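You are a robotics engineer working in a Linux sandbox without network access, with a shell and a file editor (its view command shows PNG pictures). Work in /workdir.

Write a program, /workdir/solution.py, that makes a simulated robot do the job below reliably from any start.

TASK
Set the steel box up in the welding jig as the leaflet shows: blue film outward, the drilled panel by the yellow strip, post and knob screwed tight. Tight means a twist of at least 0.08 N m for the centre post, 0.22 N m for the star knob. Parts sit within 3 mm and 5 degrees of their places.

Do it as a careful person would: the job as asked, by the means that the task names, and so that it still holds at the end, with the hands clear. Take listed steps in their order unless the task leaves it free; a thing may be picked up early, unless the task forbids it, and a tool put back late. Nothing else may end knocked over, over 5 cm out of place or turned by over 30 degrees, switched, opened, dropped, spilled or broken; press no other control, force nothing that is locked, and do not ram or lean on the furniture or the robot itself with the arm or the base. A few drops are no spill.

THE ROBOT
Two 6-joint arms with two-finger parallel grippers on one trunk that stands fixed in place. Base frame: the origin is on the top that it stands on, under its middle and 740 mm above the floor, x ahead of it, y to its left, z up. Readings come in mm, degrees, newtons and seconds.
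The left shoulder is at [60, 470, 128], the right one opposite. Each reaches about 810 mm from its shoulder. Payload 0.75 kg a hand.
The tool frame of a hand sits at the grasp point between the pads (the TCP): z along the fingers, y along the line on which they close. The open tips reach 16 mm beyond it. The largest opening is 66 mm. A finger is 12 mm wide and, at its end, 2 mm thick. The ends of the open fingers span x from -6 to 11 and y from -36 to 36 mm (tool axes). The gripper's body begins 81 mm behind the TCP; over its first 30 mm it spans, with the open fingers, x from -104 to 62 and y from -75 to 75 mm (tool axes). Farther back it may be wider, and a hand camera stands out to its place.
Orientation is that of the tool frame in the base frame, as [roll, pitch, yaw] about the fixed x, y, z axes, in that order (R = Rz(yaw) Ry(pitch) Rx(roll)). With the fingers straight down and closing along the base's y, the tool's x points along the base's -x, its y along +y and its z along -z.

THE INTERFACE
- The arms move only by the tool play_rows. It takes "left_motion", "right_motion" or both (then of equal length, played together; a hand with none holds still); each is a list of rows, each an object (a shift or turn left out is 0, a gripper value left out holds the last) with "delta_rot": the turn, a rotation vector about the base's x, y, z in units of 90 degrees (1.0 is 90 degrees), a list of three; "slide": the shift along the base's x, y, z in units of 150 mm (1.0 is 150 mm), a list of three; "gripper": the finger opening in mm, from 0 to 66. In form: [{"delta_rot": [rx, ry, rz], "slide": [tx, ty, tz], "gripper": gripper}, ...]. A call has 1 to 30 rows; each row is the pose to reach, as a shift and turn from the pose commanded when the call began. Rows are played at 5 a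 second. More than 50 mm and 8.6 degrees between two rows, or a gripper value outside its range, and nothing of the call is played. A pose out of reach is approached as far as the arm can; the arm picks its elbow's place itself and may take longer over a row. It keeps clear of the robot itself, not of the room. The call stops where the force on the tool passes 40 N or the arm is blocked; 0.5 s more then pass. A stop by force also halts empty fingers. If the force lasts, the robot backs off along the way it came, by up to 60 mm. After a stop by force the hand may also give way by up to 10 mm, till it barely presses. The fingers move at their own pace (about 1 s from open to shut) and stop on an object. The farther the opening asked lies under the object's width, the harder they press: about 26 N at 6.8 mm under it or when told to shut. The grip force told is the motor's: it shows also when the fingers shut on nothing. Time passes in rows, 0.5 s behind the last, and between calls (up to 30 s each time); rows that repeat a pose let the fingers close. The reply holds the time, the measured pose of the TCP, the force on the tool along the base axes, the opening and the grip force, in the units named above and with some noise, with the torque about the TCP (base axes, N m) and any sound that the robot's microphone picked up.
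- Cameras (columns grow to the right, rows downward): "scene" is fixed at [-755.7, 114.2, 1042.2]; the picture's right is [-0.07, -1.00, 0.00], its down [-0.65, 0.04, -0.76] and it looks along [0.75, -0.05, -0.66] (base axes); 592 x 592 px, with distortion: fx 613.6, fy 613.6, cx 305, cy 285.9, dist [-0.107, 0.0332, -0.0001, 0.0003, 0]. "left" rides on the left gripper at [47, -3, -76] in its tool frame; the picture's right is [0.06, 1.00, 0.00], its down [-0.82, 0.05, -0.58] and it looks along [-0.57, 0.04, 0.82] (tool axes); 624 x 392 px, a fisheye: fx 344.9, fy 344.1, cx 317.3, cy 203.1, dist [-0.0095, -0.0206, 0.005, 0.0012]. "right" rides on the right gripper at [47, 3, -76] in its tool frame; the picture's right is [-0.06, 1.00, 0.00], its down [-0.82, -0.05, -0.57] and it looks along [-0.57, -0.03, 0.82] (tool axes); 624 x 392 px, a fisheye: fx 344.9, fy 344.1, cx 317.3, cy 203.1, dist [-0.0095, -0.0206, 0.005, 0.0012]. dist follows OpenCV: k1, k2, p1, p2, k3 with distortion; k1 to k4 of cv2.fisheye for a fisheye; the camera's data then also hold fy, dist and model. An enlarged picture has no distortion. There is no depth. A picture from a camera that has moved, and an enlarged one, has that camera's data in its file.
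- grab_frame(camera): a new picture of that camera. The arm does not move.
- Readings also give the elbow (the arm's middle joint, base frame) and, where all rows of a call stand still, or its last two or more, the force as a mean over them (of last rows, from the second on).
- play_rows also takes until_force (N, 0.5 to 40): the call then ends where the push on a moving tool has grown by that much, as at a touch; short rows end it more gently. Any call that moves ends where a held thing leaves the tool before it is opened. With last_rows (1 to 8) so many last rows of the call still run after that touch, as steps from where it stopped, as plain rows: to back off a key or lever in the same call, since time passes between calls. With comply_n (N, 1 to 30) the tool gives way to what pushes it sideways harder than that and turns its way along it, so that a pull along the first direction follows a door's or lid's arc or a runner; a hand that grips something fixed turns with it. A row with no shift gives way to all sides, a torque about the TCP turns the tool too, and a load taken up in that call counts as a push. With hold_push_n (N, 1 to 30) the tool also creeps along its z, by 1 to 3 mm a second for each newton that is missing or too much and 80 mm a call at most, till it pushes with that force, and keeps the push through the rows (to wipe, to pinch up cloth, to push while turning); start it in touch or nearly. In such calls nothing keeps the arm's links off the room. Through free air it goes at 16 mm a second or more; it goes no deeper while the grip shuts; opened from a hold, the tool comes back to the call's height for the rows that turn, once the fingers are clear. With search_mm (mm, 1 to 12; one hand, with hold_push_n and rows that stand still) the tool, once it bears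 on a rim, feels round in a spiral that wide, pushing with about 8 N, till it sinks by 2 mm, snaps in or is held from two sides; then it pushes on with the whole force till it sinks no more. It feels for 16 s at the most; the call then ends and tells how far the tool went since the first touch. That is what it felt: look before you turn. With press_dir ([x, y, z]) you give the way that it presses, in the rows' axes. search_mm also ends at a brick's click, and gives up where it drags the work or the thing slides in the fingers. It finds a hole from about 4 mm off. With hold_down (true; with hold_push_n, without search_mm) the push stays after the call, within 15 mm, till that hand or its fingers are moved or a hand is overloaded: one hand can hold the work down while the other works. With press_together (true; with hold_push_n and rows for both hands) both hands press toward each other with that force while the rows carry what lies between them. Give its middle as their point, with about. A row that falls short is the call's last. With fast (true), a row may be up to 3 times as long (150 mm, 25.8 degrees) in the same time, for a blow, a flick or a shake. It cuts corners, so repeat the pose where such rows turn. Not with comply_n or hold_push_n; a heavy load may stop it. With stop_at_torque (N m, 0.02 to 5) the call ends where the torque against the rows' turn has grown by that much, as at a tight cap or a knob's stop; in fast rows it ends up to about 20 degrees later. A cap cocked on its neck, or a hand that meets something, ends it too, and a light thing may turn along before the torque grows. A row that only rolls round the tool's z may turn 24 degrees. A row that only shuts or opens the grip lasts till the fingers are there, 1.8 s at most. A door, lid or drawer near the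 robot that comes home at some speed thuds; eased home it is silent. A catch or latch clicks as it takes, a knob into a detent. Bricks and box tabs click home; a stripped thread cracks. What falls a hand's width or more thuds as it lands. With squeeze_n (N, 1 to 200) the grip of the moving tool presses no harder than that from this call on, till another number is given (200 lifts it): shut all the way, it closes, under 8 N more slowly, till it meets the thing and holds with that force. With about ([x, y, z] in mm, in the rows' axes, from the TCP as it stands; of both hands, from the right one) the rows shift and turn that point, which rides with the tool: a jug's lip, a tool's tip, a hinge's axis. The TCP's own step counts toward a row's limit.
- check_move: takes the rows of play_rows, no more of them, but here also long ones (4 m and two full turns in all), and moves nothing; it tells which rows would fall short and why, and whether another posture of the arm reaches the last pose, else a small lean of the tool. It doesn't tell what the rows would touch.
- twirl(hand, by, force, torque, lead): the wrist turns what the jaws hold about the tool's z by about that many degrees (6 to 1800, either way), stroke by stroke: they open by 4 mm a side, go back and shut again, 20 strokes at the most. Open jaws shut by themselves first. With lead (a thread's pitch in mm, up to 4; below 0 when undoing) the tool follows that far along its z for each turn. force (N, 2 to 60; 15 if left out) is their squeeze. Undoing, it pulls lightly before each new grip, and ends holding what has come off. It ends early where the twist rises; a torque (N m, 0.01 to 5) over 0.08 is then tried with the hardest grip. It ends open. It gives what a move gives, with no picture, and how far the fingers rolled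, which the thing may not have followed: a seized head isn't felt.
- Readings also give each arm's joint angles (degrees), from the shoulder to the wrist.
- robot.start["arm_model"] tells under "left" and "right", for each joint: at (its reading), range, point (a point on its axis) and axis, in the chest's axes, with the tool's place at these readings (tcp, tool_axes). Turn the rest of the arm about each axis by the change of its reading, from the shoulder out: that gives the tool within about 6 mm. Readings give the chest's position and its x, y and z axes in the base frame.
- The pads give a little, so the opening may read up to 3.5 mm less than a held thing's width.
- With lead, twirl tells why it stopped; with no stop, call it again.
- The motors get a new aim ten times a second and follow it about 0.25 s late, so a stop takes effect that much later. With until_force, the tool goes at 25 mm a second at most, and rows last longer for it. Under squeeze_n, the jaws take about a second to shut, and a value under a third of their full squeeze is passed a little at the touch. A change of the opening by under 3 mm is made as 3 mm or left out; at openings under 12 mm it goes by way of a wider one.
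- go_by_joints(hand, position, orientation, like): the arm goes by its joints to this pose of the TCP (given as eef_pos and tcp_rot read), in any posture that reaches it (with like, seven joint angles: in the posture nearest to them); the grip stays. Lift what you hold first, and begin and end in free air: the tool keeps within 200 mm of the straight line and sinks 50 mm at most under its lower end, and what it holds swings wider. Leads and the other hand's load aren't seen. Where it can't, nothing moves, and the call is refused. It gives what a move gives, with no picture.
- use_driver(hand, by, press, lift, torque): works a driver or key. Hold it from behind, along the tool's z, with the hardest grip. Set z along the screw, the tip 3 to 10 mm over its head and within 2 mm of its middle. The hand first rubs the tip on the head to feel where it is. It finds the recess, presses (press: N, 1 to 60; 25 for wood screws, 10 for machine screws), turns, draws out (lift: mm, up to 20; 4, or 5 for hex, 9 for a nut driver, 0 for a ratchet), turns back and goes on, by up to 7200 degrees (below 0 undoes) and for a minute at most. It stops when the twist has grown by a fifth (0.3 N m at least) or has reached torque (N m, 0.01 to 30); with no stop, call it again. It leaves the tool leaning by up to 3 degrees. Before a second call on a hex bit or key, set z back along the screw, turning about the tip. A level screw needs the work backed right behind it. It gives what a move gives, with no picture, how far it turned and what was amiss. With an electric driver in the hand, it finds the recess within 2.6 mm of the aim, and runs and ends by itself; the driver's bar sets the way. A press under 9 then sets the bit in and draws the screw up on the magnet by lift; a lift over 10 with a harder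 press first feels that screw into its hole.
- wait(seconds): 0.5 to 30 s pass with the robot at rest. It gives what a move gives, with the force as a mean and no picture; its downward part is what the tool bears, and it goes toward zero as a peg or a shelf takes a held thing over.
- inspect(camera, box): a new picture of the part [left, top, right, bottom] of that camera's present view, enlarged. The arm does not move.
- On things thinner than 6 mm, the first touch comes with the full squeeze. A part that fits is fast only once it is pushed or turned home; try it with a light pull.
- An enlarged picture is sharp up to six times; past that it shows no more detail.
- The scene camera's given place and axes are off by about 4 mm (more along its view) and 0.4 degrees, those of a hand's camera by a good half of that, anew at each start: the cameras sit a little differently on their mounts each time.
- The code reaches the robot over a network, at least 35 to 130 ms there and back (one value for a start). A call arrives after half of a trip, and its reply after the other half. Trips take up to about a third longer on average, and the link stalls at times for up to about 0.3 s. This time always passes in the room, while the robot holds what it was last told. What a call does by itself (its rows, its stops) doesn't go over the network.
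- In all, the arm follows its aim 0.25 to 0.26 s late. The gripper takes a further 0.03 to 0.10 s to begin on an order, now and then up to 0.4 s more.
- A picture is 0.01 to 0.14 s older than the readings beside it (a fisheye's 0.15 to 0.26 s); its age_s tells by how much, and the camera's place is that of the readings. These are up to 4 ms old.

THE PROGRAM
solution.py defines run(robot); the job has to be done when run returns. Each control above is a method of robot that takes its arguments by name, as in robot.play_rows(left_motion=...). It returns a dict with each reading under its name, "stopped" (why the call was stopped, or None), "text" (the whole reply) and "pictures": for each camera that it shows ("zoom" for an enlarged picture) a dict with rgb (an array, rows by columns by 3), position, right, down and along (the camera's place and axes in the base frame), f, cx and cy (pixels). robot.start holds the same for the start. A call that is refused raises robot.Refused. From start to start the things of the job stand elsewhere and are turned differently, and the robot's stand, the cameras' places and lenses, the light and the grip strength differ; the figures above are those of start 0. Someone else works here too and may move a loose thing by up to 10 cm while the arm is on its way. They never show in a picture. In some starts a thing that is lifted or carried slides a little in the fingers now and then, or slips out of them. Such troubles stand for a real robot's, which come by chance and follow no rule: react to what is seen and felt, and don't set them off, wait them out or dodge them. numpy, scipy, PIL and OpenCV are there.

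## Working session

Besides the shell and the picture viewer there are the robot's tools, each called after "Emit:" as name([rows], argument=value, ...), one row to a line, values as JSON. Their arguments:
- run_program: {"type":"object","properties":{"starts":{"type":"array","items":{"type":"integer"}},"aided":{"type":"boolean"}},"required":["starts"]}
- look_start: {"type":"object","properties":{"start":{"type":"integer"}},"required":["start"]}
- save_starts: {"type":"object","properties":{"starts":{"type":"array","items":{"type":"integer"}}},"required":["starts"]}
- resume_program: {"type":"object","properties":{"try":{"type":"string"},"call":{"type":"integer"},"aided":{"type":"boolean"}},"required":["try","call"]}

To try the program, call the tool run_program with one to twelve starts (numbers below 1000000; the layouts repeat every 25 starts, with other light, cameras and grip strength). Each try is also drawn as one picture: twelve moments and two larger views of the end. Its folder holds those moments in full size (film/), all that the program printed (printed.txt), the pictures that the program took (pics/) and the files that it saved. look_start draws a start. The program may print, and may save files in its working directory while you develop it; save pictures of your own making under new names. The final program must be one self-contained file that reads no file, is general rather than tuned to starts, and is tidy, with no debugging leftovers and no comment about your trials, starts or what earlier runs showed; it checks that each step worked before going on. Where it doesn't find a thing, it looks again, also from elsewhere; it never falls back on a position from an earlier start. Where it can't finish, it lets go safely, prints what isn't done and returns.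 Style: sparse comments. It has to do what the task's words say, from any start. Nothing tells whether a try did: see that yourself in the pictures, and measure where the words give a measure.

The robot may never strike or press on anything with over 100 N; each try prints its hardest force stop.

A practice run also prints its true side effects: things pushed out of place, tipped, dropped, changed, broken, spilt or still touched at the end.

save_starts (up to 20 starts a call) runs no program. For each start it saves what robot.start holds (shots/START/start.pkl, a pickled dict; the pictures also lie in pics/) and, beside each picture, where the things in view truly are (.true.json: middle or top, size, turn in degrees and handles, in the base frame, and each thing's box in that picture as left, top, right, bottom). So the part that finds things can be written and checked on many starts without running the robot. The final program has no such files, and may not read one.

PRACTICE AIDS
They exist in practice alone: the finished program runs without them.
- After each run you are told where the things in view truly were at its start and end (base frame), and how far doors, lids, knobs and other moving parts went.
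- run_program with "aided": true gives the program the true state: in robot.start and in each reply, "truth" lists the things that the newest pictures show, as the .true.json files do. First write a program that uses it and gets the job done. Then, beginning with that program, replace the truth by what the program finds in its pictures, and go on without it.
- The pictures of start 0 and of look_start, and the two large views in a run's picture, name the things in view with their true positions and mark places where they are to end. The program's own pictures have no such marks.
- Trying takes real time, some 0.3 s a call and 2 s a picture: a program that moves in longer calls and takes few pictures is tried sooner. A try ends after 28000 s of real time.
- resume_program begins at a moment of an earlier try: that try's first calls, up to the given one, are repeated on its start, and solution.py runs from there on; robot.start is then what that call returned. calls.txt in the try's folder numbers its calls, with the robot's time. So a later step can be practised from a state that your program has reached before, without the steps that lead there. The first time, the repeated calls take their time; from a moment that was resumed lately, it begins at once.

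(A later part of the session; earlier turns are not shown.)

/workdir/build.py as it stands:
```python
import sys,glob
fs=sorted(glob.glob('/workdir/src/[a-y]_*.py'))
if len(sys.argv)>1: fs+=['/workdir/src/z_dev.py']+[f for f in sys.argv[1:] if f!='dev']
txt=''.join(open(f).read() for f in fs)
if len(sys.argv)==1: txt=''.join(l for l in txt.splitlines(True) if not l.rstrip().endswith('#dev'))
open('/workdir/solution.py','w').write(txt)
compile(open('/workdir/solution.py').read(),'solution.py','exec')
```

```bash
cd /workdir; cat src/e_fit.py | sed -n 95,169p; cat src/z_dev.py
```

```text
            if len(P):
                found.append((view, P, uv, normals) + edge_offsets(view, uv, normals, reach))
        if sum(len(f[1]) for f in found) < 8:
            return Fit(T)
        for width in (1.0, 0.7, 0.5, 0.4):
            width = max(1.1, width * reach)
            info, pull, good, total = np.zeros((6, 6)), np.zeros(6), 0, 0
            for view, P, uv, normals, offsets, strength in found:
                now = view.project(apply(T, P))
                slope = np.stack([((view.project(apply(T, P + 0.05 * e)) - now) * normals).sum(1) / 0.05
                                  for e in np.eye(3)], 1)
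                J = np.hstack([slope, np.cross(P, slope) * np.pi / 180])
                miss = offsets - ((now - uv) * normals).sum(1)[:, None]
                trust = np.clip((strength - view.grain) / (3 * view.grain), 0, 1)
                weight = trust * np.maximum(1 - (miss / (1.5 * width)) ** 2, 0) ** 2
                pick = np.arange(len(P)), weight.argmax(1)
                w, miss = weight[pick], miss[pick]
                info += J.T @ (J * w[:, None])
                pull += J.T @ (w * miss)
                near = max(1.1, 0.3 * view.f[0] / norm(T[:3, 3] - view.T[:3, 3]))
                good += int(((w > 0.1) & (np.abs(miss) < near)).sum())
                total += len(P)
            T = nudged(T, np.linalg.solve(info + stiff, pull - stiff @ deviation(T, prior)))
            fit = Fit(T, good / total, good, info)
    return fit


def edge_scores(view, uv, normals, blur):
    """How well the picture's edges run along the given ones; the last but one axis is averaged."""
    t = sample(view.tensor(blur), uv)
    nx, ny = normals[..., 0], normals[..., 1]
    return (t[..., 0] * (nx * nx - ny * ny) + t[..., 1] * 2 * nx * ny).mean(-1)


def best_shift(view, shape, T, reach, others=(), blur=1.5):
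    """The shift in the picture at which the shape's edges match best: (score, from, to)."""
    _, uv, normals = outline(view, shape, T, others)
    if len(uv) < 8:
        return -1.0, view.c, view.c
    thin = slice(None, None, 1 + len(uv) // 250)
    steps = np.arange(-reach, reach + 0.1, blur)
    shifts = np.stack(np.meshgrid(steps, steps), -1).reshape(-1, 2)
    scores = edge_scores(view, uv[thin] + shifts[:, None], normals[thin], blur)
    k = int(scores.argmax())
    return float(scores[k]), uv.mean(0), uv.mean(0) + shifts[k]


def search(view, shape, T, reach, yaws=(0,), others=(), about=None):
    """For each turn about the vertical, the best level shift within reach: (score, pose), best first."""
    scale = view.f[0] / norm(T[:3, 3] - view.T[:3, 3])
    blur = min((1.2, 1.8, 2.7, 4, 6), key=lambda b: abs(b - reach * scale / 14))
    steps = np.arange(-reach, reach + 0.01, blur / scale)
    shifts = np.stack(np.meshgrid(steps, steps), -1).reshape(-1, 2)
    found = []
    for yaw in yaws:
        U = turned(T, rz(yaw), about)
        P, uv, normals = outline(view, shape, U, others)
        if len(P) >= 12:
            thin = slice(None, None, 1 + len(P) // 200)
            W = apply(U, P[thin])
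            slope = np.stack([view.project(W + e) - uv[thin] for e in (X, Y)])
            scores = edge_scores(view, uv[thin] + np.tensordot(shifts, slope, 1), normals[thin], blur)
            k = int(scores.argmax())
            found.append((float(scores[k]), shifted(U, vec(*shifts[k], 0))))
    return sorted(found, key=lambda f: -f[0])


def swing(view, T, start, end):
    """The pose turned about the camera, so that one pixel goes to another."""
    a, b = view.rays(np.array([start, end])) @ view.T[:3, :3].T
    return turned(T, between(a, b), view.T[:3, 3])


def best(fits):
    return max(fits, key=lambda f: f.score, default=Fit(np.eye(4)))


import pickle, time, traceback, sys
LOG = []
def wrap(a, period=360.0): return (a + period / 2) % period - period / 2
np.set_printoptions(precision=2, suppress=True, linewidth=200)
_look, _note = Arm.look, Arm.note
TAG = ['']; NOW = [0.0]; CELL = [None]; CALLS = [0]; TRUTH = []
_out = open('say.txt', 'w')
def _fmt(a):
    if isinstance(a, Thing): return a.name + ('(lost)' if a.T is None else '(%.0f,%.0f,%.1f t%.0f y%.0f)' % (*a.centre, angle(a.T[:3, 2], Z), heading(a.T[:3, 0])))
    if isinstance(a, np.ndarray): return '[' + ' '.join('%.1f' % v for v in a.ravel()) + ']'
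    if isinstance(a, tuple): return ' '.join(map(_fmt, a))
    if isinstance(a, float): return '%.2f' % a
    return str(a)
def say(*a, loud=False):
    s = '%.0f v%d ' % (NOW[0], sum(e['kind'] == 'view' for e in LOG) - 1) + _fmt(a)
    _out.write(s + '\n'); _out.flush()
    if loud: print(s)
    c = CELL[0]
    if c is not None:
        for e in LOG[::-1]:
            if e['kind'] == 'view':
                if c.held and e.get('tool') is not None and gap(e['tool'], c.arm.T)[0] < 0.5: c.held.T = c.arm.T @ inv(c.G)
                if abs(e['t'] - NOW[0]) < 0.01 or 'after' not in e: e['after'] = [None if t.T is None else t.T.copy() for t in allthings(c.world)]
                break
def allthings(w): return [w.jig, w.leaflet, w.rack, w.board] + w.parts
def keep(v, tag=None, arm=None):
    c = CELL[0]
    LOG.append(dict(kind='view', tag=tag or TAG[0], rgb=cv2.imencode('.png', v.rgb)[1], T=v.T, f=v.f, c=v.c, dist=v.dist, fisheye=v.fisheye, q=getattr(v, 'q', None), tool=getattr(v, 'tool', None),
                    given=getattr(v, 'given', None), opening=arm and arm.opening, t=NOW[0], load=arm and arm.load, G=c and c.G, held=c and c.held and c.world.parts.index(c.held),
                    before=c and [None if t.T is None else t.T.copy() for t in allthings(c.world)]))
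def _look2(self, *a, **k):
    v = _look(self, *a, **k); keep(v, None, self)
    return v
def _note2(self, r):
    _note(self, r); NOW[0] = r['t']
    if True:
        LOG.append(dict(kind='move', side=self.side, tag=TAG[0], t=r['t'], q=self.q, goal=getattr(self, 'goal', None), way=getattr(self, 'way', None), bias=getattr(self, 'bias', None), load=self.load,
                        T=self.T, F=r[self.side+'_force'], M=r[self.side+'_moment'], opening=self.opening, grip=r[self.side+'_grip_force'], stopped=r['stopped'], text=r['text']))
        if r['stopped'] or 'out of reach' in r['text'] or 'sound' in r['text'].lower(): say('REPLY', r['stopped'], ' | '.join(l for l in r['text'].splitlines() if not l.startswith(('left', 'right', 'chest', 't:')))[:400])
_send = Arm.send
def _send2(self, *a, **k):
    r = _send(self, *a, **k)
    if LOG[-1]['kind'] == 'move': LOG[-1]['aim'] = self.aim; LOG[-1]['rows'] = len(a[0])
    return r
Arm.look, Arm.note, Arm.send = _look2, _note2, _send2
_init = Scout.__init__
def _init2(self, *a):
    _init(self, *a); CELL[0] = self
Scout.__init__ = _init2
def dump(**k):
    c = CELL[0]
    pickle.dump(dict(log=LOG, x=c.arm.model.x, mount=c.arm.model.mount, jig=c.world.jig.T, end=[t.T for t in allthings(c.world)], **k), open('log.pkl', 'wb'))
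SEEN = []
def _watch(r):
    c = CELL[0]
    for t in r.get('truth', []):
        p = vec(*t['centre']); key = t['name']
        if c and c.held and norm(p - apply(c.arm.T @ inv(c.G), c.held.middle)) < 30 and key.split()[-1] == c.held.name.split()[-1]:
            if TAG[0] != 'screw': _out.write('   HELD %s %s y%.0f t%.0f\n' % (key, _fmt(p), t['yaw'], t['tilt']))
            continue
        same = [s for s in SEEN if s[0] == key]
        if not any(norm(s[1] - p) < 1.5 and abs(wrap(s[2] - t['yaw'])) < 2 and abs(s[3] - t['tilt']) < 2 for s in same):
            SEEN[:] = [s for s in SEEN if not (s[0] == key and norm(s[1] - p) < 15)] + [(key, p, t['yaw'], t['tilt'])]
            if TAG[0] not in ('calib', ''): _out.write('   TRUTH %s %s y%.0f t%.0f\n' % (key, _fmt(p), t['yaw'], t['tilt']))
    return r
class Spy:
    def __init__(s, robot): s.r = robot
    def __getattr__(s, k):
        a = getattr(s.r, k)
        return (lambda **kw: _watch(a(**kw))) if k in ('grab_frame', 'inspect') else a
_run = run
def run(robot):
    _watch(robot.start); t0 = time.time(); _run(Spy(robot)); import resource; print('real %.0f s, sim %.0f s, cpu %.0f s, peak %.0f MB' % (time.time() - t0, NOW[0], time.process_time(), resource.getrusage(0).ru_maxrss / 1e3))
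def truth(c, part):
    r = c.robot.r.grab_frame(camera='left') if 'truth' in c.robot.start else {}
    return str([(t['centre'], t['yaw'], t['tilt']) for t in r.get('truth', []) if t['name'].split()[-1] == part.name.split()[-1]])
```

```bash
cd /workdir; python3 build.py && python3 lint.py && python3 build.py dev; cp -r src backups/13
```

```text
undefined names set()
unknown attributes {'_replace', 'play_rows', 'Refused', 'check_move', 'inspect', 'grab_frame', 'go_by_joints', 'wait'}
unused set()
```

Emit:
run_program(starts=[100,101,102,103,104,105,106,107,108,109], aided=true)

```text
start 100: the program ran to its end; ended at 1298 s after 901 calls; force stops 0; side effects: none; picture: runs/049_start100/film.png
truly, at the start (base frame, mm): slotted block middle [422.0, 146.0, 14.0], turned -1.0 degrees; drilled side panel middle [454.0, 492.0, 45.0], turned -62.0 degrees; slotted block middle [344.0, 56.0, 14.0], turned -148.0 degrees; short side panel middle [413.0, 471.0, 45.0], turned -62.0 degrees; slotted block middle [92.0, 115.0, 14.0], turned 55.0 degrees; long side panel middle [495.0, 513.0, 45.0], turned -62.0 degrees; slotted block middle [214.0, 63.0, 14.0], turned -154.0 degrees; short side panel middle [373.0, 449.0, 45.0], turned -62.0 degrees; purge ring middle [659.0, 492.0, 7.0], turned 42.0 degrees; top cover middle [153.0, -81.0, 15.0], turned -31.0 degrees; thrust washer middle [778.0, 345.0, 5.0], turned 162.0 degrees; centre post middle [584.0, 421.0, 70.0], turned -106.0 degrees; star knob middle [528.0, 199.0, 12.0], turned 160.0 degrees; panel rack middle [434.0, 481.0, 14.0], turned -152.0 degrees; leaflet middle [601.0, 101.0, 133.0], turned -137.0 degrees; peg board middle [563.0, 349.0, 12.0], turned -106.0 degrees
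truly, at the end (base frame, mm): slotted block middle [271.0, 295.0, 30.0], turned -134.0 degrees; drilled side panel middle [279.0, 288.0, 56.0], turned -134.0 degrees; slotted block middle [359.0, 207.0, 30.0], turned 45.0 degrees; short side panel middle [260.0, 198.0, 56.0], turned -45.0 degrees; slotted block middle [253.0, 189.0, 30.0], turned -45.0 degrees; long side panel middle [351.0, 216.0, 56.0], turned 45.0 degrees; short side panel middle [369.0, 305.0, 56.0], turned 135.0 degrees; top cover middle [316.0, 252.0, 98.0], turned 45.0 degrees; thrust washer middle [315.0, 252.0, 118.0], turned 87.0 degrees; centre post middle [315.0, 251.0, 75.0], turned -105.0 degrees; star knob middle [315.0, 251.0, 135.0], turned 56.0 degrees; panel rack middle [432.0, 481.0, 14.0], turned -152.0 degrees; leaflet middle [601.0, 101.0, 133.0], turned -137.0 degrees; peg board middle [563.0, 349.0, 12.0], turned -106.0 degrees
281 v25 TIGHT centre post 0.19
1295 v118 TIGHT star knob 0.37
1295 v118 DONE
real 1017 s, sim 1298 s, cpu 150 s, peak 333 MB

start 101: the program ran to its end; ended at 1217 s after 821 calls; force stops 0; side effects: none; picture: runs/049_start101/film.png
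truly, at the start (base frame, mm): slotted block middle [187.0, 156.0, 14.0], turned 118.0 degrees; drilled side panel middle [518.0, 503.0, 45.0], turned -38.0 degrees; slotted block middle [357.0, 157.0, 14.0], turned 110.0 degrees; short side panel middle [490.0, 466.0, 45.0], turned -38.0 degrees; slotted block middle [457.0, 232.0, 14.0], turned 146.0 degrees; long side panel middle [547.0, 539.0, 45.0], turned -38.0 degrees; slotted block middle [86.0, 54.0, 14.0], turned -88.0 degrees; short side panel middle [462.0, 430.0, 45.0], turned -38.0 degrees; purge ring middle [668.0, 338.0, 7.0], turned 56.0 degrees; top cover middle [254.0, -26.0, 15.0], turned 135.0 degrees; thrust washer middle [707.0, 671.0, 5.0], turned 132.0 degrees; centre post middle [696.0, 479.0, 70.0], turned -139.0 degrees; star knob middle [538.0, 365.0, 15.0], turned 174.0 degrees; panel rack middle [504.0, 484.0, 14.0], turned -128.0 degrees
truly, at the end (base frame, mm): slotted block middle [253.0, 260.0, 30.0], turned -45.0 degrees; drilled side panel middle [279.0, 358.0, 56.0], turned -134.0 degrees; slotted block middle [359.0, 278.0, 30.0], turned 45.0 degrees; short side panel middle [261.0, 268.0, 56.0], turned -45.0 degrees; slotted block middle [270.0, 366.0, 30.0], turned -134.0 degrees; slotted block middle [377.0, 383.0, 30.0], turned 135.0 degrees; short side panel middle [369.0, 376.0, 56.0], turned 135.0 degrees; purge ring middle [315.0, 322.0, 23.0], turned -48.0 degrees; top cover middle [315.0, 323.0, 98.0], turned -135.0 degrees; thrust washer middle [315.0, 323.0, 118.0], turned 41.0 degrees; centre post middle [315.0, 322.0, 75.0], turned -79.0 degrees; star knob middle [315.0, 322.0, 135.0], turned -170.0 degrees; panel rack middle [504.0, 484.0, 14.0], turned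 -128.0 degrees; leaflet middle [544.0, 93.0, 133.0], turned -135.0 degrees; peg board middle [639.0, 430.0, 12.0], turned -139.0 degrees
261 v24 TIGHT centre post 0.24
651 v78 TROUBLE the short panel does not go home
1214 v115 TIGHT star knob 0.37
1214 v115 DONE
real 1009 s, sim 1217 s, cpu 137 s, peak 334 MB

start 102: the program ran to its end; ended at 1224 s after 826 calls; force stops 0; side effects: none; picture: runs/049_start102/film.png
truly, at the start (base frame, mm): slotted block middle [143.0, 144.0, 14.0], turned 154.0 degrees; drilled side panel middle [471.0, 532.0, 45.0], turned -51.0 degrees; slotted block middle [143.0, 330.0, 14.0], turned -62.0 degrees; short side panel middle [435.0, 503.0, 45.0], turned -51.0 degrees; slotted block middle [350.0, 53.0, 14.0], turned 105.0 degrees; long side panel middle [507.0, 561.0, 45.0], turned -51.0 degrees; slotted block middle [256.0, 4.0, 14.0], turned -145.0 degrees; short side panel middle [399.0, 474.0, 45.0], turned -51.0 degrees; purge ring middle [597.0, 296.0, 19.0], turned 17.0 degrees; top cover middle [151.0, -164.0, 15.0], turned 131.0 degrees; thrust washer middle [706.0, 468.0, 5.0], turned 83.0 degrees; centre post middle [636.0, 364.0, 70.0], turned -133.0 degrees; star knob middle [517.0, 197.0, 12.0], turned 18.0 degrees; leaflet middle [511.0, -26.0, 133.0], turned -137.0 degrees; panel rack middle [453.0, 518.0, 14.0], turned -141.0 degrees; peg board middle [585.0, 309.0, 12.0], turned -133.0 degrees
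truly, at the end (base frame, mm): slotted block middle [377.0, 313.0, 30.0], turned 135.0 degrees; drilled side panel middle [278.0, 288.0, 56.0], turned -135.0 degrees; slotted block middle [253.0, 189.0, 30.0], turned -45.0 degrees; short side panel middle [368.0, 305.0, 56.0], turned 135.0 degrees; slotted block middle [359.0, 207.0, 30.0], turned 45.0 degrees; long side panel middle [350.0, 215.0, 56.0], turned 45.0 degrees; slotted block middle [271.0, 296.0, 30.0], turned -135.0 degrees; short side panel middle [261.0, 198.0, 56.0], turned -45.0 degrees; top cover middle [315.0, 251.0, 98.0], turned -135.0 degrees; thrust washer middle [314.0, 252.0, 118.0], turned 39.0 degrees; centre post middle [315.0, 251.0, 75.0], turned 109.0 degrees; star knob middle [315.0, 251.0, 135.0], turned 166.0 degrees; peg board middle [585.0, 309.0, 12.0], turned -133.0 degrees; leaflet middle [511.0, -26.0, 133.0], turned -137.0 degrees; panel rack middle [453.0, 517.0, 14.0], turned -141.0 degrees
267 v24 TIGHT centre post 0.12
600 v74 TROUBLE the short panel does not go home
837 v103 TROUBLE there is no way to the place of the washer
1220 v113 TIGHT star knob 0.42
1220 v113 DONE
real 934 s, sim 1224 s, cpu 110 s, peak 332 MB

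start 103: the program ran to its end; ended at 1214 s after 819 calls; force stops 0; side effects: none; picture: runs/049_start103/film.png
truly, at the start (base frame, mm): slotted block middle [98.0, 278.0, 14.0], turned -42.0 degrees; drilled side panel middle [451.0, 522.0, 45.0], turned -13.0 degrees; slotted block middle [109.0, -14.0, 14.0], turned 42.0 degrees; short side panel middle [441.0, 477.0, 45.0], turned -13.0 degrees; slotted block middle [330.0, 13.0, 14.0], turned 176.0 degrees; long side panel middle [462.0, 566.0, 45.0], turned -13.0 degrees; slotted block middle [45.0, 168.0, 14.0], turned -44.0 degrees; short side panel middle [431.0, 432.0, 45.0], turned -13.0 degrees; purge ring middle [619.0, 539.0, 7.0], turned 156.0 degrees; top cover middle [38.0, -165.0, 15.0], turned 126.0 degrees; thrust washer middle [453.0, 154.0, 5.0], turned 62.0 degrees; centre post middle [647.0, 306.0, 70.0], turned -137.0 degrees; star knob middle [489.0, 210.0, 16.0], turned 136.0 degrees; panel rack middle [446.0, 499.0, 14.0], turned -103.0 degrees; peg board middle [592.0, 255.0, 12.0], turned -137.0 degrees
truly, at the end (base frame, mm): drilled side panel middle [243.0, 252.0, 56.0], turned -135.0 degrees; slotted block middle [217.0, 153.0, 30.0], turned -45.0 degrees; short side panel middle [333.0, 269.0, 56.0], turned 135.0 degrees; slotted block middle [235.0, 260.0, 30.0], turned -135.0 degrees; long side panel middle [315.0, 179.0, 56.0], turned 45.0 degrees; slotted block middle [324.0, 171.0, 30.0], turned 45.0 degrees; short side panel middle [225.0, 162.0, 56.0], turned -45.0 degrees; top cover middle [279.0, 215.0, 98.0], turned 45.0 degrees; thrust washer middle [279.0, 215.0, 118.0], turned 71.0 degrees; centre post middle [279.0, 216.0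, 75.0], turned 105.0 degrees; star knob middle [279.0, 216.0, 135.0], turned 148.0 degrees; leaflet middle [551.0, 4.0, 133.0], turned -135.0 degrees; peg board middle [592.0, 255.0, 12.0], turned -137.0 degrees; panel rack middle [446.0, 499.0, 14.0], turned -103.0 degrees
268 v24 TIGHT centre post 0.18
520 v54 TROUBLE the arm was stopped
1210 v104 TIGHT star knob 0.42
1210 v104 DONE
real 966 s, sim 1214 s, cpu 134 s, peak 333 MB

start 104: the program ran to its end; ended at 1154 s after 795 calls; force stops 0; side effects: none; picture: runs/049_start104/film.png
truly, at the start (base frame, mm): slotted block middle [415.0, 94.0, 14.0], turned -9.0 degrees; drilled side panel middle [436.0, 515.0, 45.0], turned -15.0 degrees; slotted block middle [132.0, 108.0, 14.0], turned -178.0 degrees; short side panel middle [425.0, 470.0, 45.0], turned -15.0 degrees; slotted block middle [91.0, 268.0, 14.0], turned -124.0 degrees; long side panel middle [448.0, 559.0, 45.0], turned -15.0 degrees; slotted block middle [287.0, 27.0, 14.0], turned 46.0 degrees; short side panel middle [413.0, 426.0, 45.0], turned -15.0 degrees; purge ring middle [477.0, 160.0, 7.0], turned -47.0 degrees; top cover middle [239.0, -116.0, 15.0], turned 153.0 degrees; thrust washer middle [707.0, 299.0, 5.0], turned -58.0 degrees; centre post middle [624.0, 491.0, 70.0], turned -108.0 degrees; star knob middle [544.0, 265.0, 12.0], turned 148.0 degrees; panel rack middle [430.0, 492.0, 14.0], turned -105.0 degrees; leaflet middle [567.0, 30.0, 133.0], turned -136.0 degrees; peg board middle [601.0, 420.0, 12.0], turned -108.0 degrees
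truly, at the end (base frame, mm): slotted block middle [359.0, 207.0, 30.0], turned 45.0 degrees; drilled side panel middle [279.0, 288.0, 56.0], turned -135.0 degrees; short side panel middle [261.0, 198.0, 56.0], turned -44.0 degrees; slotted block middle [271.0, 296.0, 30.0], turned -134.0 degrees; long side panel middle [351.0, 216.0, 56.0], turned 45.0 degrees; slotted block middle [253.0, 189.0, 30.0], turned -44.0 degrees; short side panel middle [369.0, 305.0, 56.0], turned 135.0 degrees; top cover middle [314.0, 252.0, 98.0], turned 45.0 degrees; thrust washer middle [315.0, 252.0, 118.0], turned -105.0 degrees; centre post middle [315.0, 251.0, 75.0], turned 120.0 degrees; star knob middle [315.0, 251.0, 135.0], turned 56.0 degrees; panel rack middle [430.0, 492.0, 14.0], turned -105.0 degrees; leaflet middle [567.0, 30.0, 133.0], turned -136.0 degrees; peg board middle [601.0, 419.0, 12.0], turned -108.0 degrees
274 v24 TIGHT centre post 0.18
478 v50 TROUBLE the arm was stopped on its way
1150 v106 TIGHT star knob 0.36
1150 v106 DONE
real 932 s, sim 1154 s, cpu 123 s, peak 333 MB

start 105: the program ran to its end; ended at 1179 s after 784 calls; force stops 0; side effects: none; picture: runs/049_start105/film.png
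truly, at the start (base frame, mm): slotted block middle [203.0, 406.0, 14.0], turned -89.0 degrees; drilled side panel middle [428.0, 522.0, 45.0], turned -60.0 degrees; slotted block middle [-19.0, 141.0, 14.0], turned -122.0 degrees; short side panel middle [388.0, 499.0, 45.0], turned -60.0 degrees; slotted block middle [116.0, 93.0, 14.0], turned -173.0 degrees; long side panel middle [467.0, 545.0, 45.0], turned -60.0 degrees; slotted block middle [301.0, 34.0, 14.0], turned 32.0 degrees; short side panel middle [348.0, 476.0, 45.0], turned -60.0 degrees; purge ring middle [506.0, 348.0, 19.0], turned -161.0 degrees; top cover middle [220.0, -129.0, 15.0], turned 164.0 degrees; thrust washer middle [675.0, 471.0, 5.0], turned -16.0 degrees; centre post middle [617.0, 426.0, 70.0], turned -146.0 degrees; star knob middle [672.0, 286.0, 12.0], turned 169.0 degrees; panel rack middle [408.0, 510.0, 14.0], turned -150.0 degrees; peg board middle [555.0, 384.0, 12.0], turned -146.0 degrees; leaflet middle [541.0, 22.0, 133.0], turned -136.0 degrees
truly, at the end (base frame, mm): slotted block middle [270.0, 295.0, 30.0], turned -135.0 degrees; drilled side panel middle [279.0, 287.0, 56.0], turned -136.0 degrees; slotted block middle [359.0, 206.0, 30.0], turned 45.0 degrees; short side panel middle [261.0, 198.0, 56.0], turned -45.0 degrees; slotted block middle [377.0, 313.0, 30.0], turned 135.0 degrees; long side panel middle [351.0, 215.0, 56.0], turned 45.0 degrees; slotted block middle [253.0, 190.0, 30.0], turned -45.0 degrees; short side panel middle [369.0, 305.0, 56.0], turned 135.0 degrees; top cover middle [316.0, 251.0, 98.0], turned 44.0 degrees; thrust washer middle [315.0, 252.0, 118.0], turned -75.0 degrees; centre post middle [315.0, 251.0, 75.0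], turned -70.0 degrees; star knob middle [315.0, 251.0, 135.0], turned 70.0 degrees; leaflet middle [541.0, 22.0, 133.0], turned -136.0 degrees; panel rack middle [407.0, 510.0, 14.0], turned -150.0 degrees; peg board middle [555.0, 384.0, 12.0], turned -146.0 degrees
260 v24 TIGHT centre post 0.23
1176 v107 TIGHT star knob 0.36
1176 v107 DONE
real 950 s, sim 1179 s, cpu 151 s, peak 330 MB

start 106: the program ran to its end; ended at 1180 s after 801 calls; force stops 0; side effects: none; picture: runs/049_start106/film.png
truly, at the start (base frame, mm): slotted block middle [0.0, 231.0, 14.0], turned -45.0 degrees; drilled side panel middle [422.0, 399.0, 45.0], turned -38.0 degrees; slotted block middle [318.0, 20.0, 14.0], turned 129.0 degrees; short side panel middle [394.0, 362.0, 45.0], turned -38.0 degrees; slotted block middle [66.0, 64.0, 14.0], turned -60.0 degrees; long side panel middle [451.0, 435.0, 45.0], turned -38.0 degrees; slotted block middle [134.0, -9.0, 14.0], turned -112.0 degrees; short side panel middle [366.0, 326.0, 45.0], turned -38.0 degrees; purge ring middle [733.0, 383.0, 7.0], turned -113.0 degrees; top cover middle [135.0, -196.0, 15.0], turned 78.0 degrees; thrust washer middle [490.0, 551.0, 5.0], turned -117.0 degrees; centre post middle [625.0, 359.0, 70.0], turned -148.0 degrees; star knob middle [453.0, 203.0, 12.0], turned 14.0 degrees; panel rack middle [408.0, 380.0, 14.0], turned -128.0 degrees; peg board middle [561.0, 320.0, 12.0], turned -148.0 degrees
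truly, at the end (base frame, mm): slotted block middle [182.0, 118.0, 30.0], turned -45.0 degrees; drilled side panel middle [208.0, 217.0, 56.0], turned -135.0 degrees; slotted block middle [200.0, 225.0, 30.0], turned -135.0 degrees; short side panel middle [298.0, 234.0, 56.0], turned 135.0 degrees; slotted block middle [289.0, 136.0, 30.0], turned 45.0 degrees; slotted block middle [306.0, 243.0, 30.0], turned 135.0 degrees; short side panel middle [190.0, 127.0, 56.0], turned -45.0 degrees; top cover middle [245.0, 179.0, 98.0], turned 45.0 degrees; thrust washer middle [244.0, 180.0, 118.0], turned -44.0 degrees; centre post middle [244.0, 180.0, 75.0], turned 90.0 degrees; star knob middle [244.0, 180.0, 135.0], turned -69.0 degrees; panel rack middle [408.0, 380.0, 14.0], turned -128.0 degrees; leaflet middle [521.0, -5.0, 133.0], turned -133.0 degrees; peg board middle [561.0, 320.0, 12.0], turned -148.0 degrees
272 v24 TIGHT centre post 0.19
324 v30 TROUBLE the arm was stopped
1177 v107 TIGHT star knob 0.34
1177 v107 DONE
real 916 s, sim 1180 s, cpu 122 s, peak 333 MB

start 107: the program ran to its end; ended at 1334 s after 918 calls; force stops 0; side effects: none; picture: runs/049_start107/film.png
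truly, at the start (base frame, mm): slotted block middle [124.0, 119.0, 14.0], turned -98.0 degrees; drilled side panel middle [429.0, 510.0, 45.0], turned -35.0 degrees; slotted block middle [201.0, 82.0, 14.0], turned 44.0 degrees; short side panel middle [402.0, 472.0, 45.0], turned -35.0 degrees; slotted block middle [257.0, 29.0, 14.0], turned 71.0 degrees; long side panel middle [455.0, 548.0, 45.0], turned -35.0 degrees; slotted block middle [0.0, 188.0, 14.0], turned 63.0 degrees; short side panel middle [376.0, 434.0, 45.0], turned -35.0 degrees; purge ring middle [462.0, 380.0, 7.0], turned 41.0 degrees; top cover middle [215.0, -154.0, 15.0], turned 80.0 degrees; thrust washer middle [686.0, 494.0, 5.0], turned 6.0 degrees; centre post middle [629.0, 428.0, 70.0], turned -145.0 degrees; star knob middle [663.0, 279.0, 12.0], turned -124.0 degrees; panel rack middle [415.0, 491.0, 14.0], turned -125.0 degrees; peg board middle [567.0, 386.0, 12.0], turned -145.0 degrees
truly, at the end (base frame, mm): drilled side panel middle [279.0, 287.0, 56.0], turned -135.0 degrees; slotted block middle [252.0, 189.0, 30.0], turned -45.0 degrees; short side panel middle [260.0, 197.0, 56.0], turned -45.0 degrees; slotted block middle [271.0, 295.0, 30.0], turned -135.0 degrees; long side panel middle [351.0, 215.0, 56.0], turned 44.0 degrees; slotted block middle [359.0, 207.0, 30.0], turned 45.0 degrees; short side panel middle [369.0, 304.0, 56.0], turned 135.0 degrees; top cover middle [316.0, 250.0, 98.0], turned 45.0 degrees; thrust washer middle [316.0, 252.0, 118.0], turned 136.0 degrees; centre post middle [315.0, 251.0, 75.0], turned 64.0 degrees; star knob middle [315.0, 251.0, 135.0], turned 118.0 degrees; leaflet middle [495.0, 36.0, 133.0], turned -131.0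 degrees; panel rack middle [415.0, 490.0, 14.0], turned -125.0 degrees; peg board middle [566.0, 386.0, 12.0], turned -145.0 degrees
271 v25 TIGHT centre post 0.17
298 v26 TROUBLE the purge ring was missed
390 v35 TROUBLE the slotted block does not show in the fingers
571 v61 TROUBLE the long panel does not come free
666 v76 TROUBLE the short panel does not come free
751 v89 TROUBLE the short panel does not come free
890 v109 TROUBLE the arm was stopped on its way
1330 v125 TIGHT star knob 0.37
1330 v125 DONE
real 1037 s, sim 1334 s, cpu 153 s, peak 330 MB

start 108: the program ran to its end; ended at 1219 s after 813 calls; force stops 0; side effects: none; picture: runs/049_start108/film.png
truly, at the start (base frame, mm): slotted block middle [200.0, 377.0, 14.0], turned -157.0 degrees; drilled side panel middle [418.0, 539.0, 45.0], turned -46.0 degrees; slotted block middle [81.0, 80.0, 14.0], turned -74.0 degrees; short side panel middle [385.0, 507.0, 45.0], turned -46.0 degrees; slotted block middle [196.0, 28.0, 14.0], turned 174.0 degrees; long side panel middle [452.0, 571.0, 45.0], turned -46.0 degrees; slotted block middle [87.0, 219.0, 14.0], turned 34.0 degrees; short side panel middle [352.0, 475.0, 45.0], turned -46.0 degrees; purge ring middle [454.0, 156.0, 7.0], turned 145.0 degrees; top cover middle [124.0, -99.0, 15.0], turned -41.0 degrees; thrust washer middle [611.0, 648.0, 5.0], turned 130.0 degrees; centre post middle [624.0, 472.0, 70.0], turned -158.0 degrees; star knob middle [474.0, 370.0, 16.0], turned 124.0 degrees; panel rack middle [402.0, 523.0, 14.0], turned -136.0 degrees; peg board middle [555.0, 444.0, 12.0], turned -158.0 degrees; leaflet middle [591.0, 66.0, 133.0], turned -134.0 degrees
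truly, at the end (base frame, mm): slotted block middle [359.0, 206.0, 30.0], turned 45.0 degrees; drilled side panel middle [279.0, 288.0, 56.0], turned -135.0 degrees; slotted block middle [377.0, 313.0, 30.0], turned 135.0 degrees; short side panel middle [368.0, 305.0, 56.0], turned 135.0 degrees; slotted block middle [270.0, 296.0, 30.0], turned -135.0 degrees; long side panel middle [351.0, 215.0, 56.0], turned 45.0 degrees; slotted block middle [253.0, 189.0, 30.0], turned -45.0 degrees; short side panel middle [260.0, 197.0, 56.0], turned -45.0 degrees; top cover middle [315.0, 251.0, 98.0], turned 45.0 degrees; thrust washer middle [315.0, 251.0, 118.0], turned 128.0 degrees; star knob middle [315.0, 251.0, 135.0], turned 58.0 degrees; leaflet middle [591.0, 66.0, 133.0], turned -134.0 degrees; panel rack middle [401.0, 523.0, 14.0], turned -136.0 degrees; peg board middle [555.0, 445.0, 12.0], turned -158.0 degrees
254 v24 TIGHT centre post 0.22
626 v81 TROUBLE not in place short panel
1216 v119 TIGHT star knob 0.36
1216 v119 DONE
real 1013 s, sim 1219 s, cpu 159 s, peak 332 MB

start 109: the program ran to its end; ended at 1254 s after 821 calls; force stops 0; side effects: none; picture: runs/049_start109/film.png
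truly, at the start (base frame, mm): slotted block middle [109.0, -6.0, 14.0], turned -64.0 degrees; drilled side panel middle [485.0, 537.0, 45.0], turned -54.0 degrees; slotted block middle [131.0, 147.0, 14.0], turned -120.0 degrees; short side panel middle [448.0, 510.0, 45.0], turned -54.0 degrees; slotted block middle [127.0, 302.0, 14.0], turned -102.0 degrees; long side panel middle [522.0, 564.0, 45.0], turned -54.0 degrees; slotted block middle [344.0, 15.0, 14.0], turned -156.0 degrees; short side panel middle [411.0, 483.0, 45.0], turned -54.0 degrees; purge ring middle [502.0, 204.0, 7.0], turned 30.0 degrees; top cover middle [169.0, -145.0, 15.0], turned -110.0 degrees; thrust washer middle [738.0, 320.0, 5.0], turned -77.0 degrees; centre post middle [717.0, 458.0, 70.0], turned -138.0 degrees; star knob middle [532.0, 289.0, 12.0], turned -135.0 degrees; panel rack middle [467.0, 524.0, 14.0], turned -144.0 degrees; peg board middle [661.0, 408.0, 12.0], turned -138.0 degrees; leaflet middle [572.0, 41.0, 133.0], turned -135.0 degrees
truly, at the end (base frame, mm): slotted block middle [377.0, 313.0, 30.0], turned 136.0 degrees; drilled side panel middle [279.0, 288.0, 56.0], turned -134.0 degrees; slotted block middle [270.0, 295.0, 30.0], turned -134.0 degrees; short side panel middle [368.0, 305.0, 56.0], turned 135.0 degrees; slotted block middle [253.0, 190.0, 30.0], turned -45.0 degrees; slotted block middle [359.0, 207.0, 30.0], turned 45.0 degrees; short side panel middle [261.0, 198.0, 56.0], turned -45.0 degrees; purge ring middle [315.0, 251.0, 23.0], turned -30.0 degrees; top cover middle [314.0, 252.0, 98.0], turned -135.0 degrees; thrust washer middle [314.0, 252.0, 118.0], turned -166.0 degrees; centre post middle [315.0, 251.0, 75.0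], turned -108.0 degrees; star knob middle [315.0, 251.0, 135.0], turned 65.0 degrees; leaflet middle [572.0, 41.0, 133.0], turned -135.0 degrees; panel rack middle [466.0, 524.0, 14.0], turned -144.0 degrees
275 v24 TIGHT centre post 0.20
863 v101 TROUBLE the washer does not go home
1250 v111 TIGHT star knob 0.37
1250 v111 DONE
real 1002 s, sim 1254 s, cpu 132 s, peak 333 MB
```

```bash
cd /workdir; grep -h REPLY runs/049_start10*/say.txt | cut -c1-260 | sort | uniq -c | sort -rn | head -40; cat src/g_arm.py
```

```text
      2 246 v23 REPLY stopped in row 12 (left hand): the torque grew by the amount asked; the commanded pose is now the measured one stopped in row 12 (left hand): the torque grew by the amount asked; the commanded pose is now the measured one
      1 890 v109 REPLY stopped in row 26 (left hand): the held thing left the tool; the commanded pose is now the measured one heard: thud | stopped in row 26 (left hand): the held thing left the tool; the commanded pose is now the measured one
      1 751 v89 REPLY stopped in row 5 (left hand): the held thing left the tool; the commanded pose is now the measured one stopped in row 5 (left hand): the held thing left the tool; the commanded pose is now the measured one
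      1 666 v76 REPLY stopped in row 5 (left hand): the held thing left the tool; the commanded pose is now the measured one stopped in row 5 (left hand): the held thing left the tool; the commanded pose is now the measured one
      1 571 v61 REPLY stopped in row 5 (left hand): the held thing left the tool; the commanded pose is now the measured one stopped in row 5 (left hand): the held thing left the tool; the commanded pose is now the measured one
      1 520 v54 REPLY stopped in row 3 (left hand): the held thing left the tool; the commanded pose is now the measured one stopped in row 3 (left hand): the held thing left the tool; the commanded pose is now the measured one
      1 478 v50 REPLY stopped in row 4 (left hand): the held thing left the tool; the commanded pose is now the measured one stopped in row 4 (left hand): the held thing left the tool; the commanded pose is now the measured one
      1 388 v34 REPLY stopped in row 3 (left hand): the held thing left the tool; the commanded pose is now the measured one stopped in row 3 (left hand): the held thing left the tool; the commanded pose is now the measured one
      1 324 v30 REPLY None 
      1 323 v30 REPLY None 
      1 247 v23 REPLY stopped in row 13 (left hand): the torque grew by the amount asked; the commanded pose is now the measured one stopped in row 13 (left hand): the torque grew by the amount asked; the commanded pose is now the measured one
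      1 246 v23 REPLY stopped in row 10 (left hand): the torque grew by the amount asked; the commanded pose is now the measured one stopped in row 10 (left hand): the torque grew by the amount asked; the commanded pose is now the measured one
      1 243 v23 REPLY stopped in row 10 (left hand): the torque grew by the amount asked; the commanded pose is now the measured one stopped in row 10 (left hand): the torque grew by the amount asked; the commanded pose is now the measured one
      1 1252 v124 REPLY stopped in row 9 (left hand): the torque grew by the amount asked; the commanded pose is now the measured one stopped in row 9 (left hand): the torque grew by the amount asked; the commanded pose is now the measured one
      1 1210 v117 REPLY stopped in row 7 (left hand): the torque grew by the amount asked; the commanded pose is now the measured one stopped in row 7 (left hand): the torque grew by the amount asked; the commanded pose is now the measured one
      1 1196 v110 REPLY stopped in row 2 (left hand): the torque grew by the amount asked; the commanded pose is now the measured one stopped in row 2 (left hand): the torque grew by the amount asked; the commanded pose is now the measured one
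      1 1163 v110 REPLY stopped in row 6 (left hand): the torque grew by the amount asked; the commanded pose is now the measured one stopped in row 6 (left hand): the torque grew by the amount asked; the commanded pose is now the measured one
      1 1146 v103 REPLY stopped in row 2 (left hand): the torque grew by the amount asked; the commanded pose is now the measured one stopped in row 2 (left hand): the torque grew by the amount asked; the commanded pose is now the measured one
      1 1144 v114 REPLY stopped in row 2 (left hand): the torque grew by the amount asked; the commanded pose is now the measured one stopped in row 2 (left hand): the torque grew by the amount asked; the commanded pose is now the measured one
      1 1142 v118 REPLY stopped in row 8 (left hand): the torque grew by the amount asked; the commanded pose is now the measured one stopped in row 8 (left hand): the torque grew by the amount asked; the commanded pose is now the measured one
      1 1125 v112 REPLY stopped in row 7 (left hand): the torque grew by the amount asked; the commanded pose is now the measured one stopped in row 7 (left hand): the torque grew by the amount asked; the commanded pose is now the measured one
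      1 1114 v103 REPLY stopped in row 7 (left hand): the torque grew by the amount asked; the commanded pose is now the measured one stopped in row 7 (left hand): the torque grew by the amount asked; the commanded pose is now the measured one
      1 1110 v106 REPLY stopped in row 7 (left hand): the torque grew by the amount asked; the commanded pose is now the measured one stopped in row 7 (left hand): the torque grew by the amount asked; the commanded pose is now the measured one
      1 1109 v114 REPLY stopped in row 4 (left hand): the torque grew by the amount asked; the commanded pose is now the measured one stopped in row 4 (left hand): the torque grew by the amount asked; the commanded pose is now the measured one
      1 1106 v106 REPLY stopped in row 8 (left hand): the torque grew by the amount asked; the commanded pose is now the measured one stopped in row 8 (left hand): the torque grew by the amount asked; the commanded pose is now the measured one
      1 1085 v105 REPLY stopped in row 3 (left hand): the torque grew by the amount asked; the commanded pose is now the measured one stopped in row 3 (left hand): the torque grew by the amount asked; the commanded pose is now the measured one
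      1 1048 v105 REPLY stopped in row 6 (left hand): the torque grew by the amount asked; the commanded pose is now the measured one stopped in row 6 (left hand): the torque grew by the amount asked; the commanded pose is now the measured one


class Trouble(Exception):
    """A step did not work."""


class OutOfReach(Trouble):
    """A part lies where the arm cannot take it."""


class Arm:
    """One arm, steered in joint space with its droop and friction taken into account."""

    DROOP = vec(0, 0.16, 0.16, 0.75, 0.5, 0)
    BAND = vec(0.27, 0.19, 0.45, 0.08, 0.08, 0)
    SCATTER = vec(0.14, 0.16, 0.2, 0.1, 0.1, 0.1)
    LEEWAY = vec(0.15, 1, 1, 1.5, 1.5, 0.6)

    def __init__(self, robot, side):
        self.robot, self.side, self.mirror = robot, side, 1 if side == "left" else -1
        self.shoulder = vec(*robot.start["arm_model"][side]["point"][0][:2], 0) + vec(*robot.start["chest position"])
        self.model = Calibration(self.shoulder)
        self.load, self.lens, self.warmth = 0.0, None, None
        self.note(robot.start)
        self.guess_aim()

    def note(self, reply):
        self.reply = reply
        said = {k[len(self.side) + 1:]: v for k, v in reply.items() if k.startswith(self.side + "_")}
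        self.read = pose(said["eef_pos"], Rotation.from_euler("xyz", said["tcp_rot"], degrees=True).as_matrix())
        self.angles, self.opening = said["joint angles"], said["opening"]
        self.force = said["force"] + Z * 9.81 * self.load
        self.twist = -float(self.read[:3, 2] @ said["moment"])
        self.q = backward(self.read, self.shoulder, clamp=True)

    def guess_aim(self):
        """Estimate the commanded pose, after a call that moved it by itself."""
        self.bias, self.way, self.goal = np.zeros(6), np.zeros(6), self.q
        self.aim, self.sure = self.command(self.q, 0), False

    def fix_aim(self):
        """In free air, give the robot a commanded pose that is known exactly."""
        if not self.sure:
            self.guess_aim()
            try:
                self.note(self.robot.go_by_joints(
                    hand=self.side, position=self.aim[:3, 3].tolist(), like=self.angles,
                    orientation=Rotation.from_matrix(self.aim[:3, :3]).as_euler("xyz", degrees=True).tolist()))
                self.sure = not self.reply["stopped"]
            except self.robot.Refused:
                pass

    @property
    def T(self):
        return self.model.tool(self.q, self.load)

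    def slack(self, q):
        """By how many degrees a posture keeps within the joints' limits."""
        if q is None:
            return -1e3
        q = q * (self.mirror, 1, 1, 1, 1, 1)
        return float(np.minimum(q - LOW, HIGH - q).min())

    def joints(self, T):
        q = self.model.joints(T, self.load)
        if self.slack(q) < -1.5:
            raise Trouble("a pose is out of reach")
        return q

    def command(self, q, way):
        band = self.BAND + vec(0, 0.075, 0, 0, 0, 0) * abs(self.model.torques(q, self.load))
        return forward(q - self.DROOP * self.model.torques(q, 1.4 * self.load) - self.bias + way * band, self.shoulder)

    def rows(self, aims):
        rows, last = [], 0 * Z
        for T in aims:
            turn = rotvec(T[:3, :3] @ self.aim[:3, :3].T)
            last = min(turn, turn - 360 * unit(turn), key=lambda r: norm(r - last))
            rows.append({"slide": ((T[:3, 3] - self.aim[:3, 3]) / 150).tolist(), "delta_rot": (last / 90).tolist()})
        return rows

    def send(self, aims, grip=None, **options):
        """Play commanded poses; False if the robot stopped them."""
        steps, last = [], self.aim
        for T in aims:
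            far, turn = gap(T, last)
            n = max(1, math.ceil(far / 49), math.ceil(turn / 8.5))
            steps += [blend(last, T, (i + 1) / n) for i in range(n)]
            last = T
        for i in range(0, len(steps), 30):
            rows = self.rows(steps[i:i + 30])
            if grip is not None:
                for row in rows:
                    row["gripper"] = float(np.clip(grip, 0, 66))
            try:
                self.note(self.robot.play_rows(**{self.side + "_motion": rows}, **options))
            except self.robot.Refused as refusal:
                say('REFUSED', refusal, loud=True)  #dev
                return False
            self.aim = steps[i + len(rows) - 1]
            if self.reply["stopped"] or "out of reach" in self.reply["text"]:
                self.guess_aim()
                return False
        return True

    def allows(self, corners):
        """Whether the robot would go through these postures without meeting itself, even if folded a little more."""
        n, corners = 28 // len(corners), [q + (0, 0, 1.2 * (q[2] > 120), 0, 0, 0) for q in corners]
        path = [q for a, b in zip([self.q] + corners, corners) for q in np.linspace(a, b, n + 1)[1:]]
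        rows = self.rows([self.command(q, 0) for q in path])
        try:
            text = self.robot.check_move(**{self.side + "_motion": rows})["text"]
            if "fall short" in text: say('CHECK', text[:300], *corners)  #dev
            return "fall short" not in text
        except self.robot.Refused:
            return True

    def follow(self, path, grip=None, learn=0.0, exact=False, rest=1, **options):
        """Go through these readings, one a row; a share of what is missed corrects the later commands."""
        aims, last, start, before = [], self.goal, self.goal, self.q
        for q in path:
            self.way = np.where(np.abs(q - last) > 0.02, np.sign(q - last), self.way)
            aims.append(self.command(q, self.way))
            last = q
        # The robot passes over very small changes of the command; a slight roll makes it take them up.
        aims += [aims[-1] @ pose(R=rz(1.2))] * exact + aims[-1:] * rest
        self.goal = last
        if not self.send(aims, grip, **options):
            return False
        moved = (np.abs(last - start) > 0.02) | (np.abs(self.q - before) > 0.25) | (np.arange(6) > 2)
        # An almost straight elbow comes to rest anywhere, and its neighbours make up for it.
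        miss = self.q - last
        miss += miss[2] * np.clip(1.5 - last[2] / 40, 0, 1) * vec(0, 0.5, -1, 0, 0.5 * math.cos(math.radians(last[3])), 0)
        self.bias = np.clip(self.bias + learn * moved * miss, -self.LEEWAY, self.LEEWAY)
        return gap(self.read, forward(last, self.shoulder))[0] < 30

    def miss(self, T, point, step=0):
        now = self.model.tool(self.q + step, self.load)
        return np.concatenate([apply(T, point) - apply(now, point), rotvec(T[:3, :3] @ now[:3, :3].T)])

    def nudge(self, T, point, within, rows=1, free=True):
        """A small step toward a pose that stirs as few joints as will do, since each that moves adds scatter."""
        joints, now = self.model.frames(self.q, np.zeros(6))
        axes = np.array([R @ axis for (_, R), axis in zip(joints, AXES)])
        J = np.hstack([np.radians(np.cross(axes, apply(now, point) - [p for p, _ in joints])), axes]).T
        options = []
        for k in range(56, 64):
            stirred, step = k >> np.arange(6) & 1, np.zeros(6)
            used = J * stirred / vec(*within)[:, None]
            for _ in range(2):
                step += np.linalg.solve(used.T @ used + 0.2 * np.eye(6), used.T @ (self.miss(T, point, step) / within) - 0.2 * step)
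            cost = norm(self.miss(T, point, step) / within) ** 2 + norm(used * self.SCATTER) ** 2
            options.append((cost, k, step, stirred))
        step, stirred = min(options)[2:]
        self.way = np.sign(step)
        self.goal = np.where(stirred, self.q, np.clip(self.goal, self.q - 0.1, self.q + 0.1))
        path = [self.goal + step * (i + 1) / rows for i in range(rows)]
        return self.follow(path, learn=0.5 * free, exact=rows == 1)

    def creep(self, T, point, within):
        """A short stroke toward a pose; False if something holds the point back."""
        start = apply(self.T, point)
        if not self.nudge(T, point, within, rows=2, free=False):
            raise Trouble("the arm was stopped")
        meant = apply(self.model.tool(self.goal, self.load), point)
        way = unit(meant - start)
        say('creep', (meant - apply(self.T, point)) @ way, -self.force @ way, self.miss(T, point))  #dev
        return (meant - apply(self.T, point)) @ way < 2.8 or -self.force @ way < 6.5

    def settle(self, T, point=0 * Z, within=(0.4, 0.4, 1.2, 0.8, 0.8, 0.6), tries=7):
        """Bring a point of the tool to its place within so many mm and degrees."""
        for k in range(tries):
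            miss = np.abs(self.miss(T, point) / within)
            if max(norm(miss[:2]), miss.max()) < 1 + 0.1 * k:
                break
            far, turn = gap(self.T, T)
            if not (self.line(T) if far > 7 or turn > 1.5 else self.nudge(T, point, within)):
                raise Trouble("the arm was stopped")

    def line(self, T, step=12.0, **options):
        start = self.T
        far, turn = gap(start, T)
        n = max(1, math.ceil(far / step), math.ceil(turn / 6))
        self.goal = self.q
        return self.follow([self.joints(blend(start, T, (i + 1) / n)) for i in range(n)], **options)

    def sweep(self, corners, grip=None, pace=1.0):
        """Go from corner to corner in joint space, easing in and out."""
        path, last = [], self.q
        for q in corners:
            poses = [forward(last + (q - last) * s, self.shoulder) for s in np.linspace(0, 1, 7)]
            rows = 6 * max(max(far / 44, turn / 8) for far, turn in map(gap, poses, poses[1:])) / pace
            if rows > 0.05:
                speed = np.concatenate([[0.4], np.ones(max(0, math.ceil(rows - 0.8))), [0.4]])
                path += [last + (q - last) * s for s in np.cumsum(speed) / speed.sum()]
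            last = q
        self.goal, self.bias = self.q, self.bias * 0.7
        if not self.follow(path or [last], grip, rest=2):
            raise Trouble("the arm was stopped on its way")

    def grip(self, opening, squeeze=200):
        self.send([self.aim] * 3, opening, squeeze_n=squeeze)
        return self.opening

    @property
    def rolled(self):
        return backward(self.aim, self.shoulder, clamp=True)[5]

    def roll(self, to, **options):
        """Turn the last joint alone; False if the robot stopped it."""
        turn = to - self.rolled
        n = math.ceil(abs(turn) / 8.4)
        self.goal = vec(*self.goal[:5], to)
        return self.send([self.aim @ pose(R=rz(turn * min(1, (i + 1) / n))) for i in range(n + 1)], **options)

    def mean_twist(self, count=3):
        """The torque with which the hand turns what it holds clockwise."""
        twists = []
        for _ in range(count):
            self.note(self.robot.wait(seconds=0.5))
            twists.append(self.twist)
        return float(np.mean(twists))

    def look(self, centre=None, radius=0.0):
        """A picture from the hand, enlarged round a ball if one is given."""
        if centre is None:
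            view = View(self.robot.grab_frame(camera=self.side)["pictures"][self.side])
        else:
            wide = self.lens
            p = apply(inv(self.T @ self.model.camera(wide.given)), centre)
            half = float(np.clip(wide.f[0] * radius / norm(p), 52, 190))
            c = np.clip(wide.pixels(p), half, vec(wide.w, wide.h) - half - 1)
            box = [int(v) for v in (*(c - half), *(c + half))]
            view = View(self.robot.inspect(camera=self.side, box=box)["pictures"]["zoom"])
        view.given = inv(self.read) @ view.T
        if self.lens:
            view.given[:3, 3] = self.lens.given[:3, 3]
        view.q, view.tool, view.warmth = self.q, self.T, self.warmth
        view.T = view.tool @ self.model.camera(view.given)
        view.mask_fingers(view.tool, self.opening + 1.2 * (self.load > 0))
        if centre is None:
            self.lens = view
        return view
```

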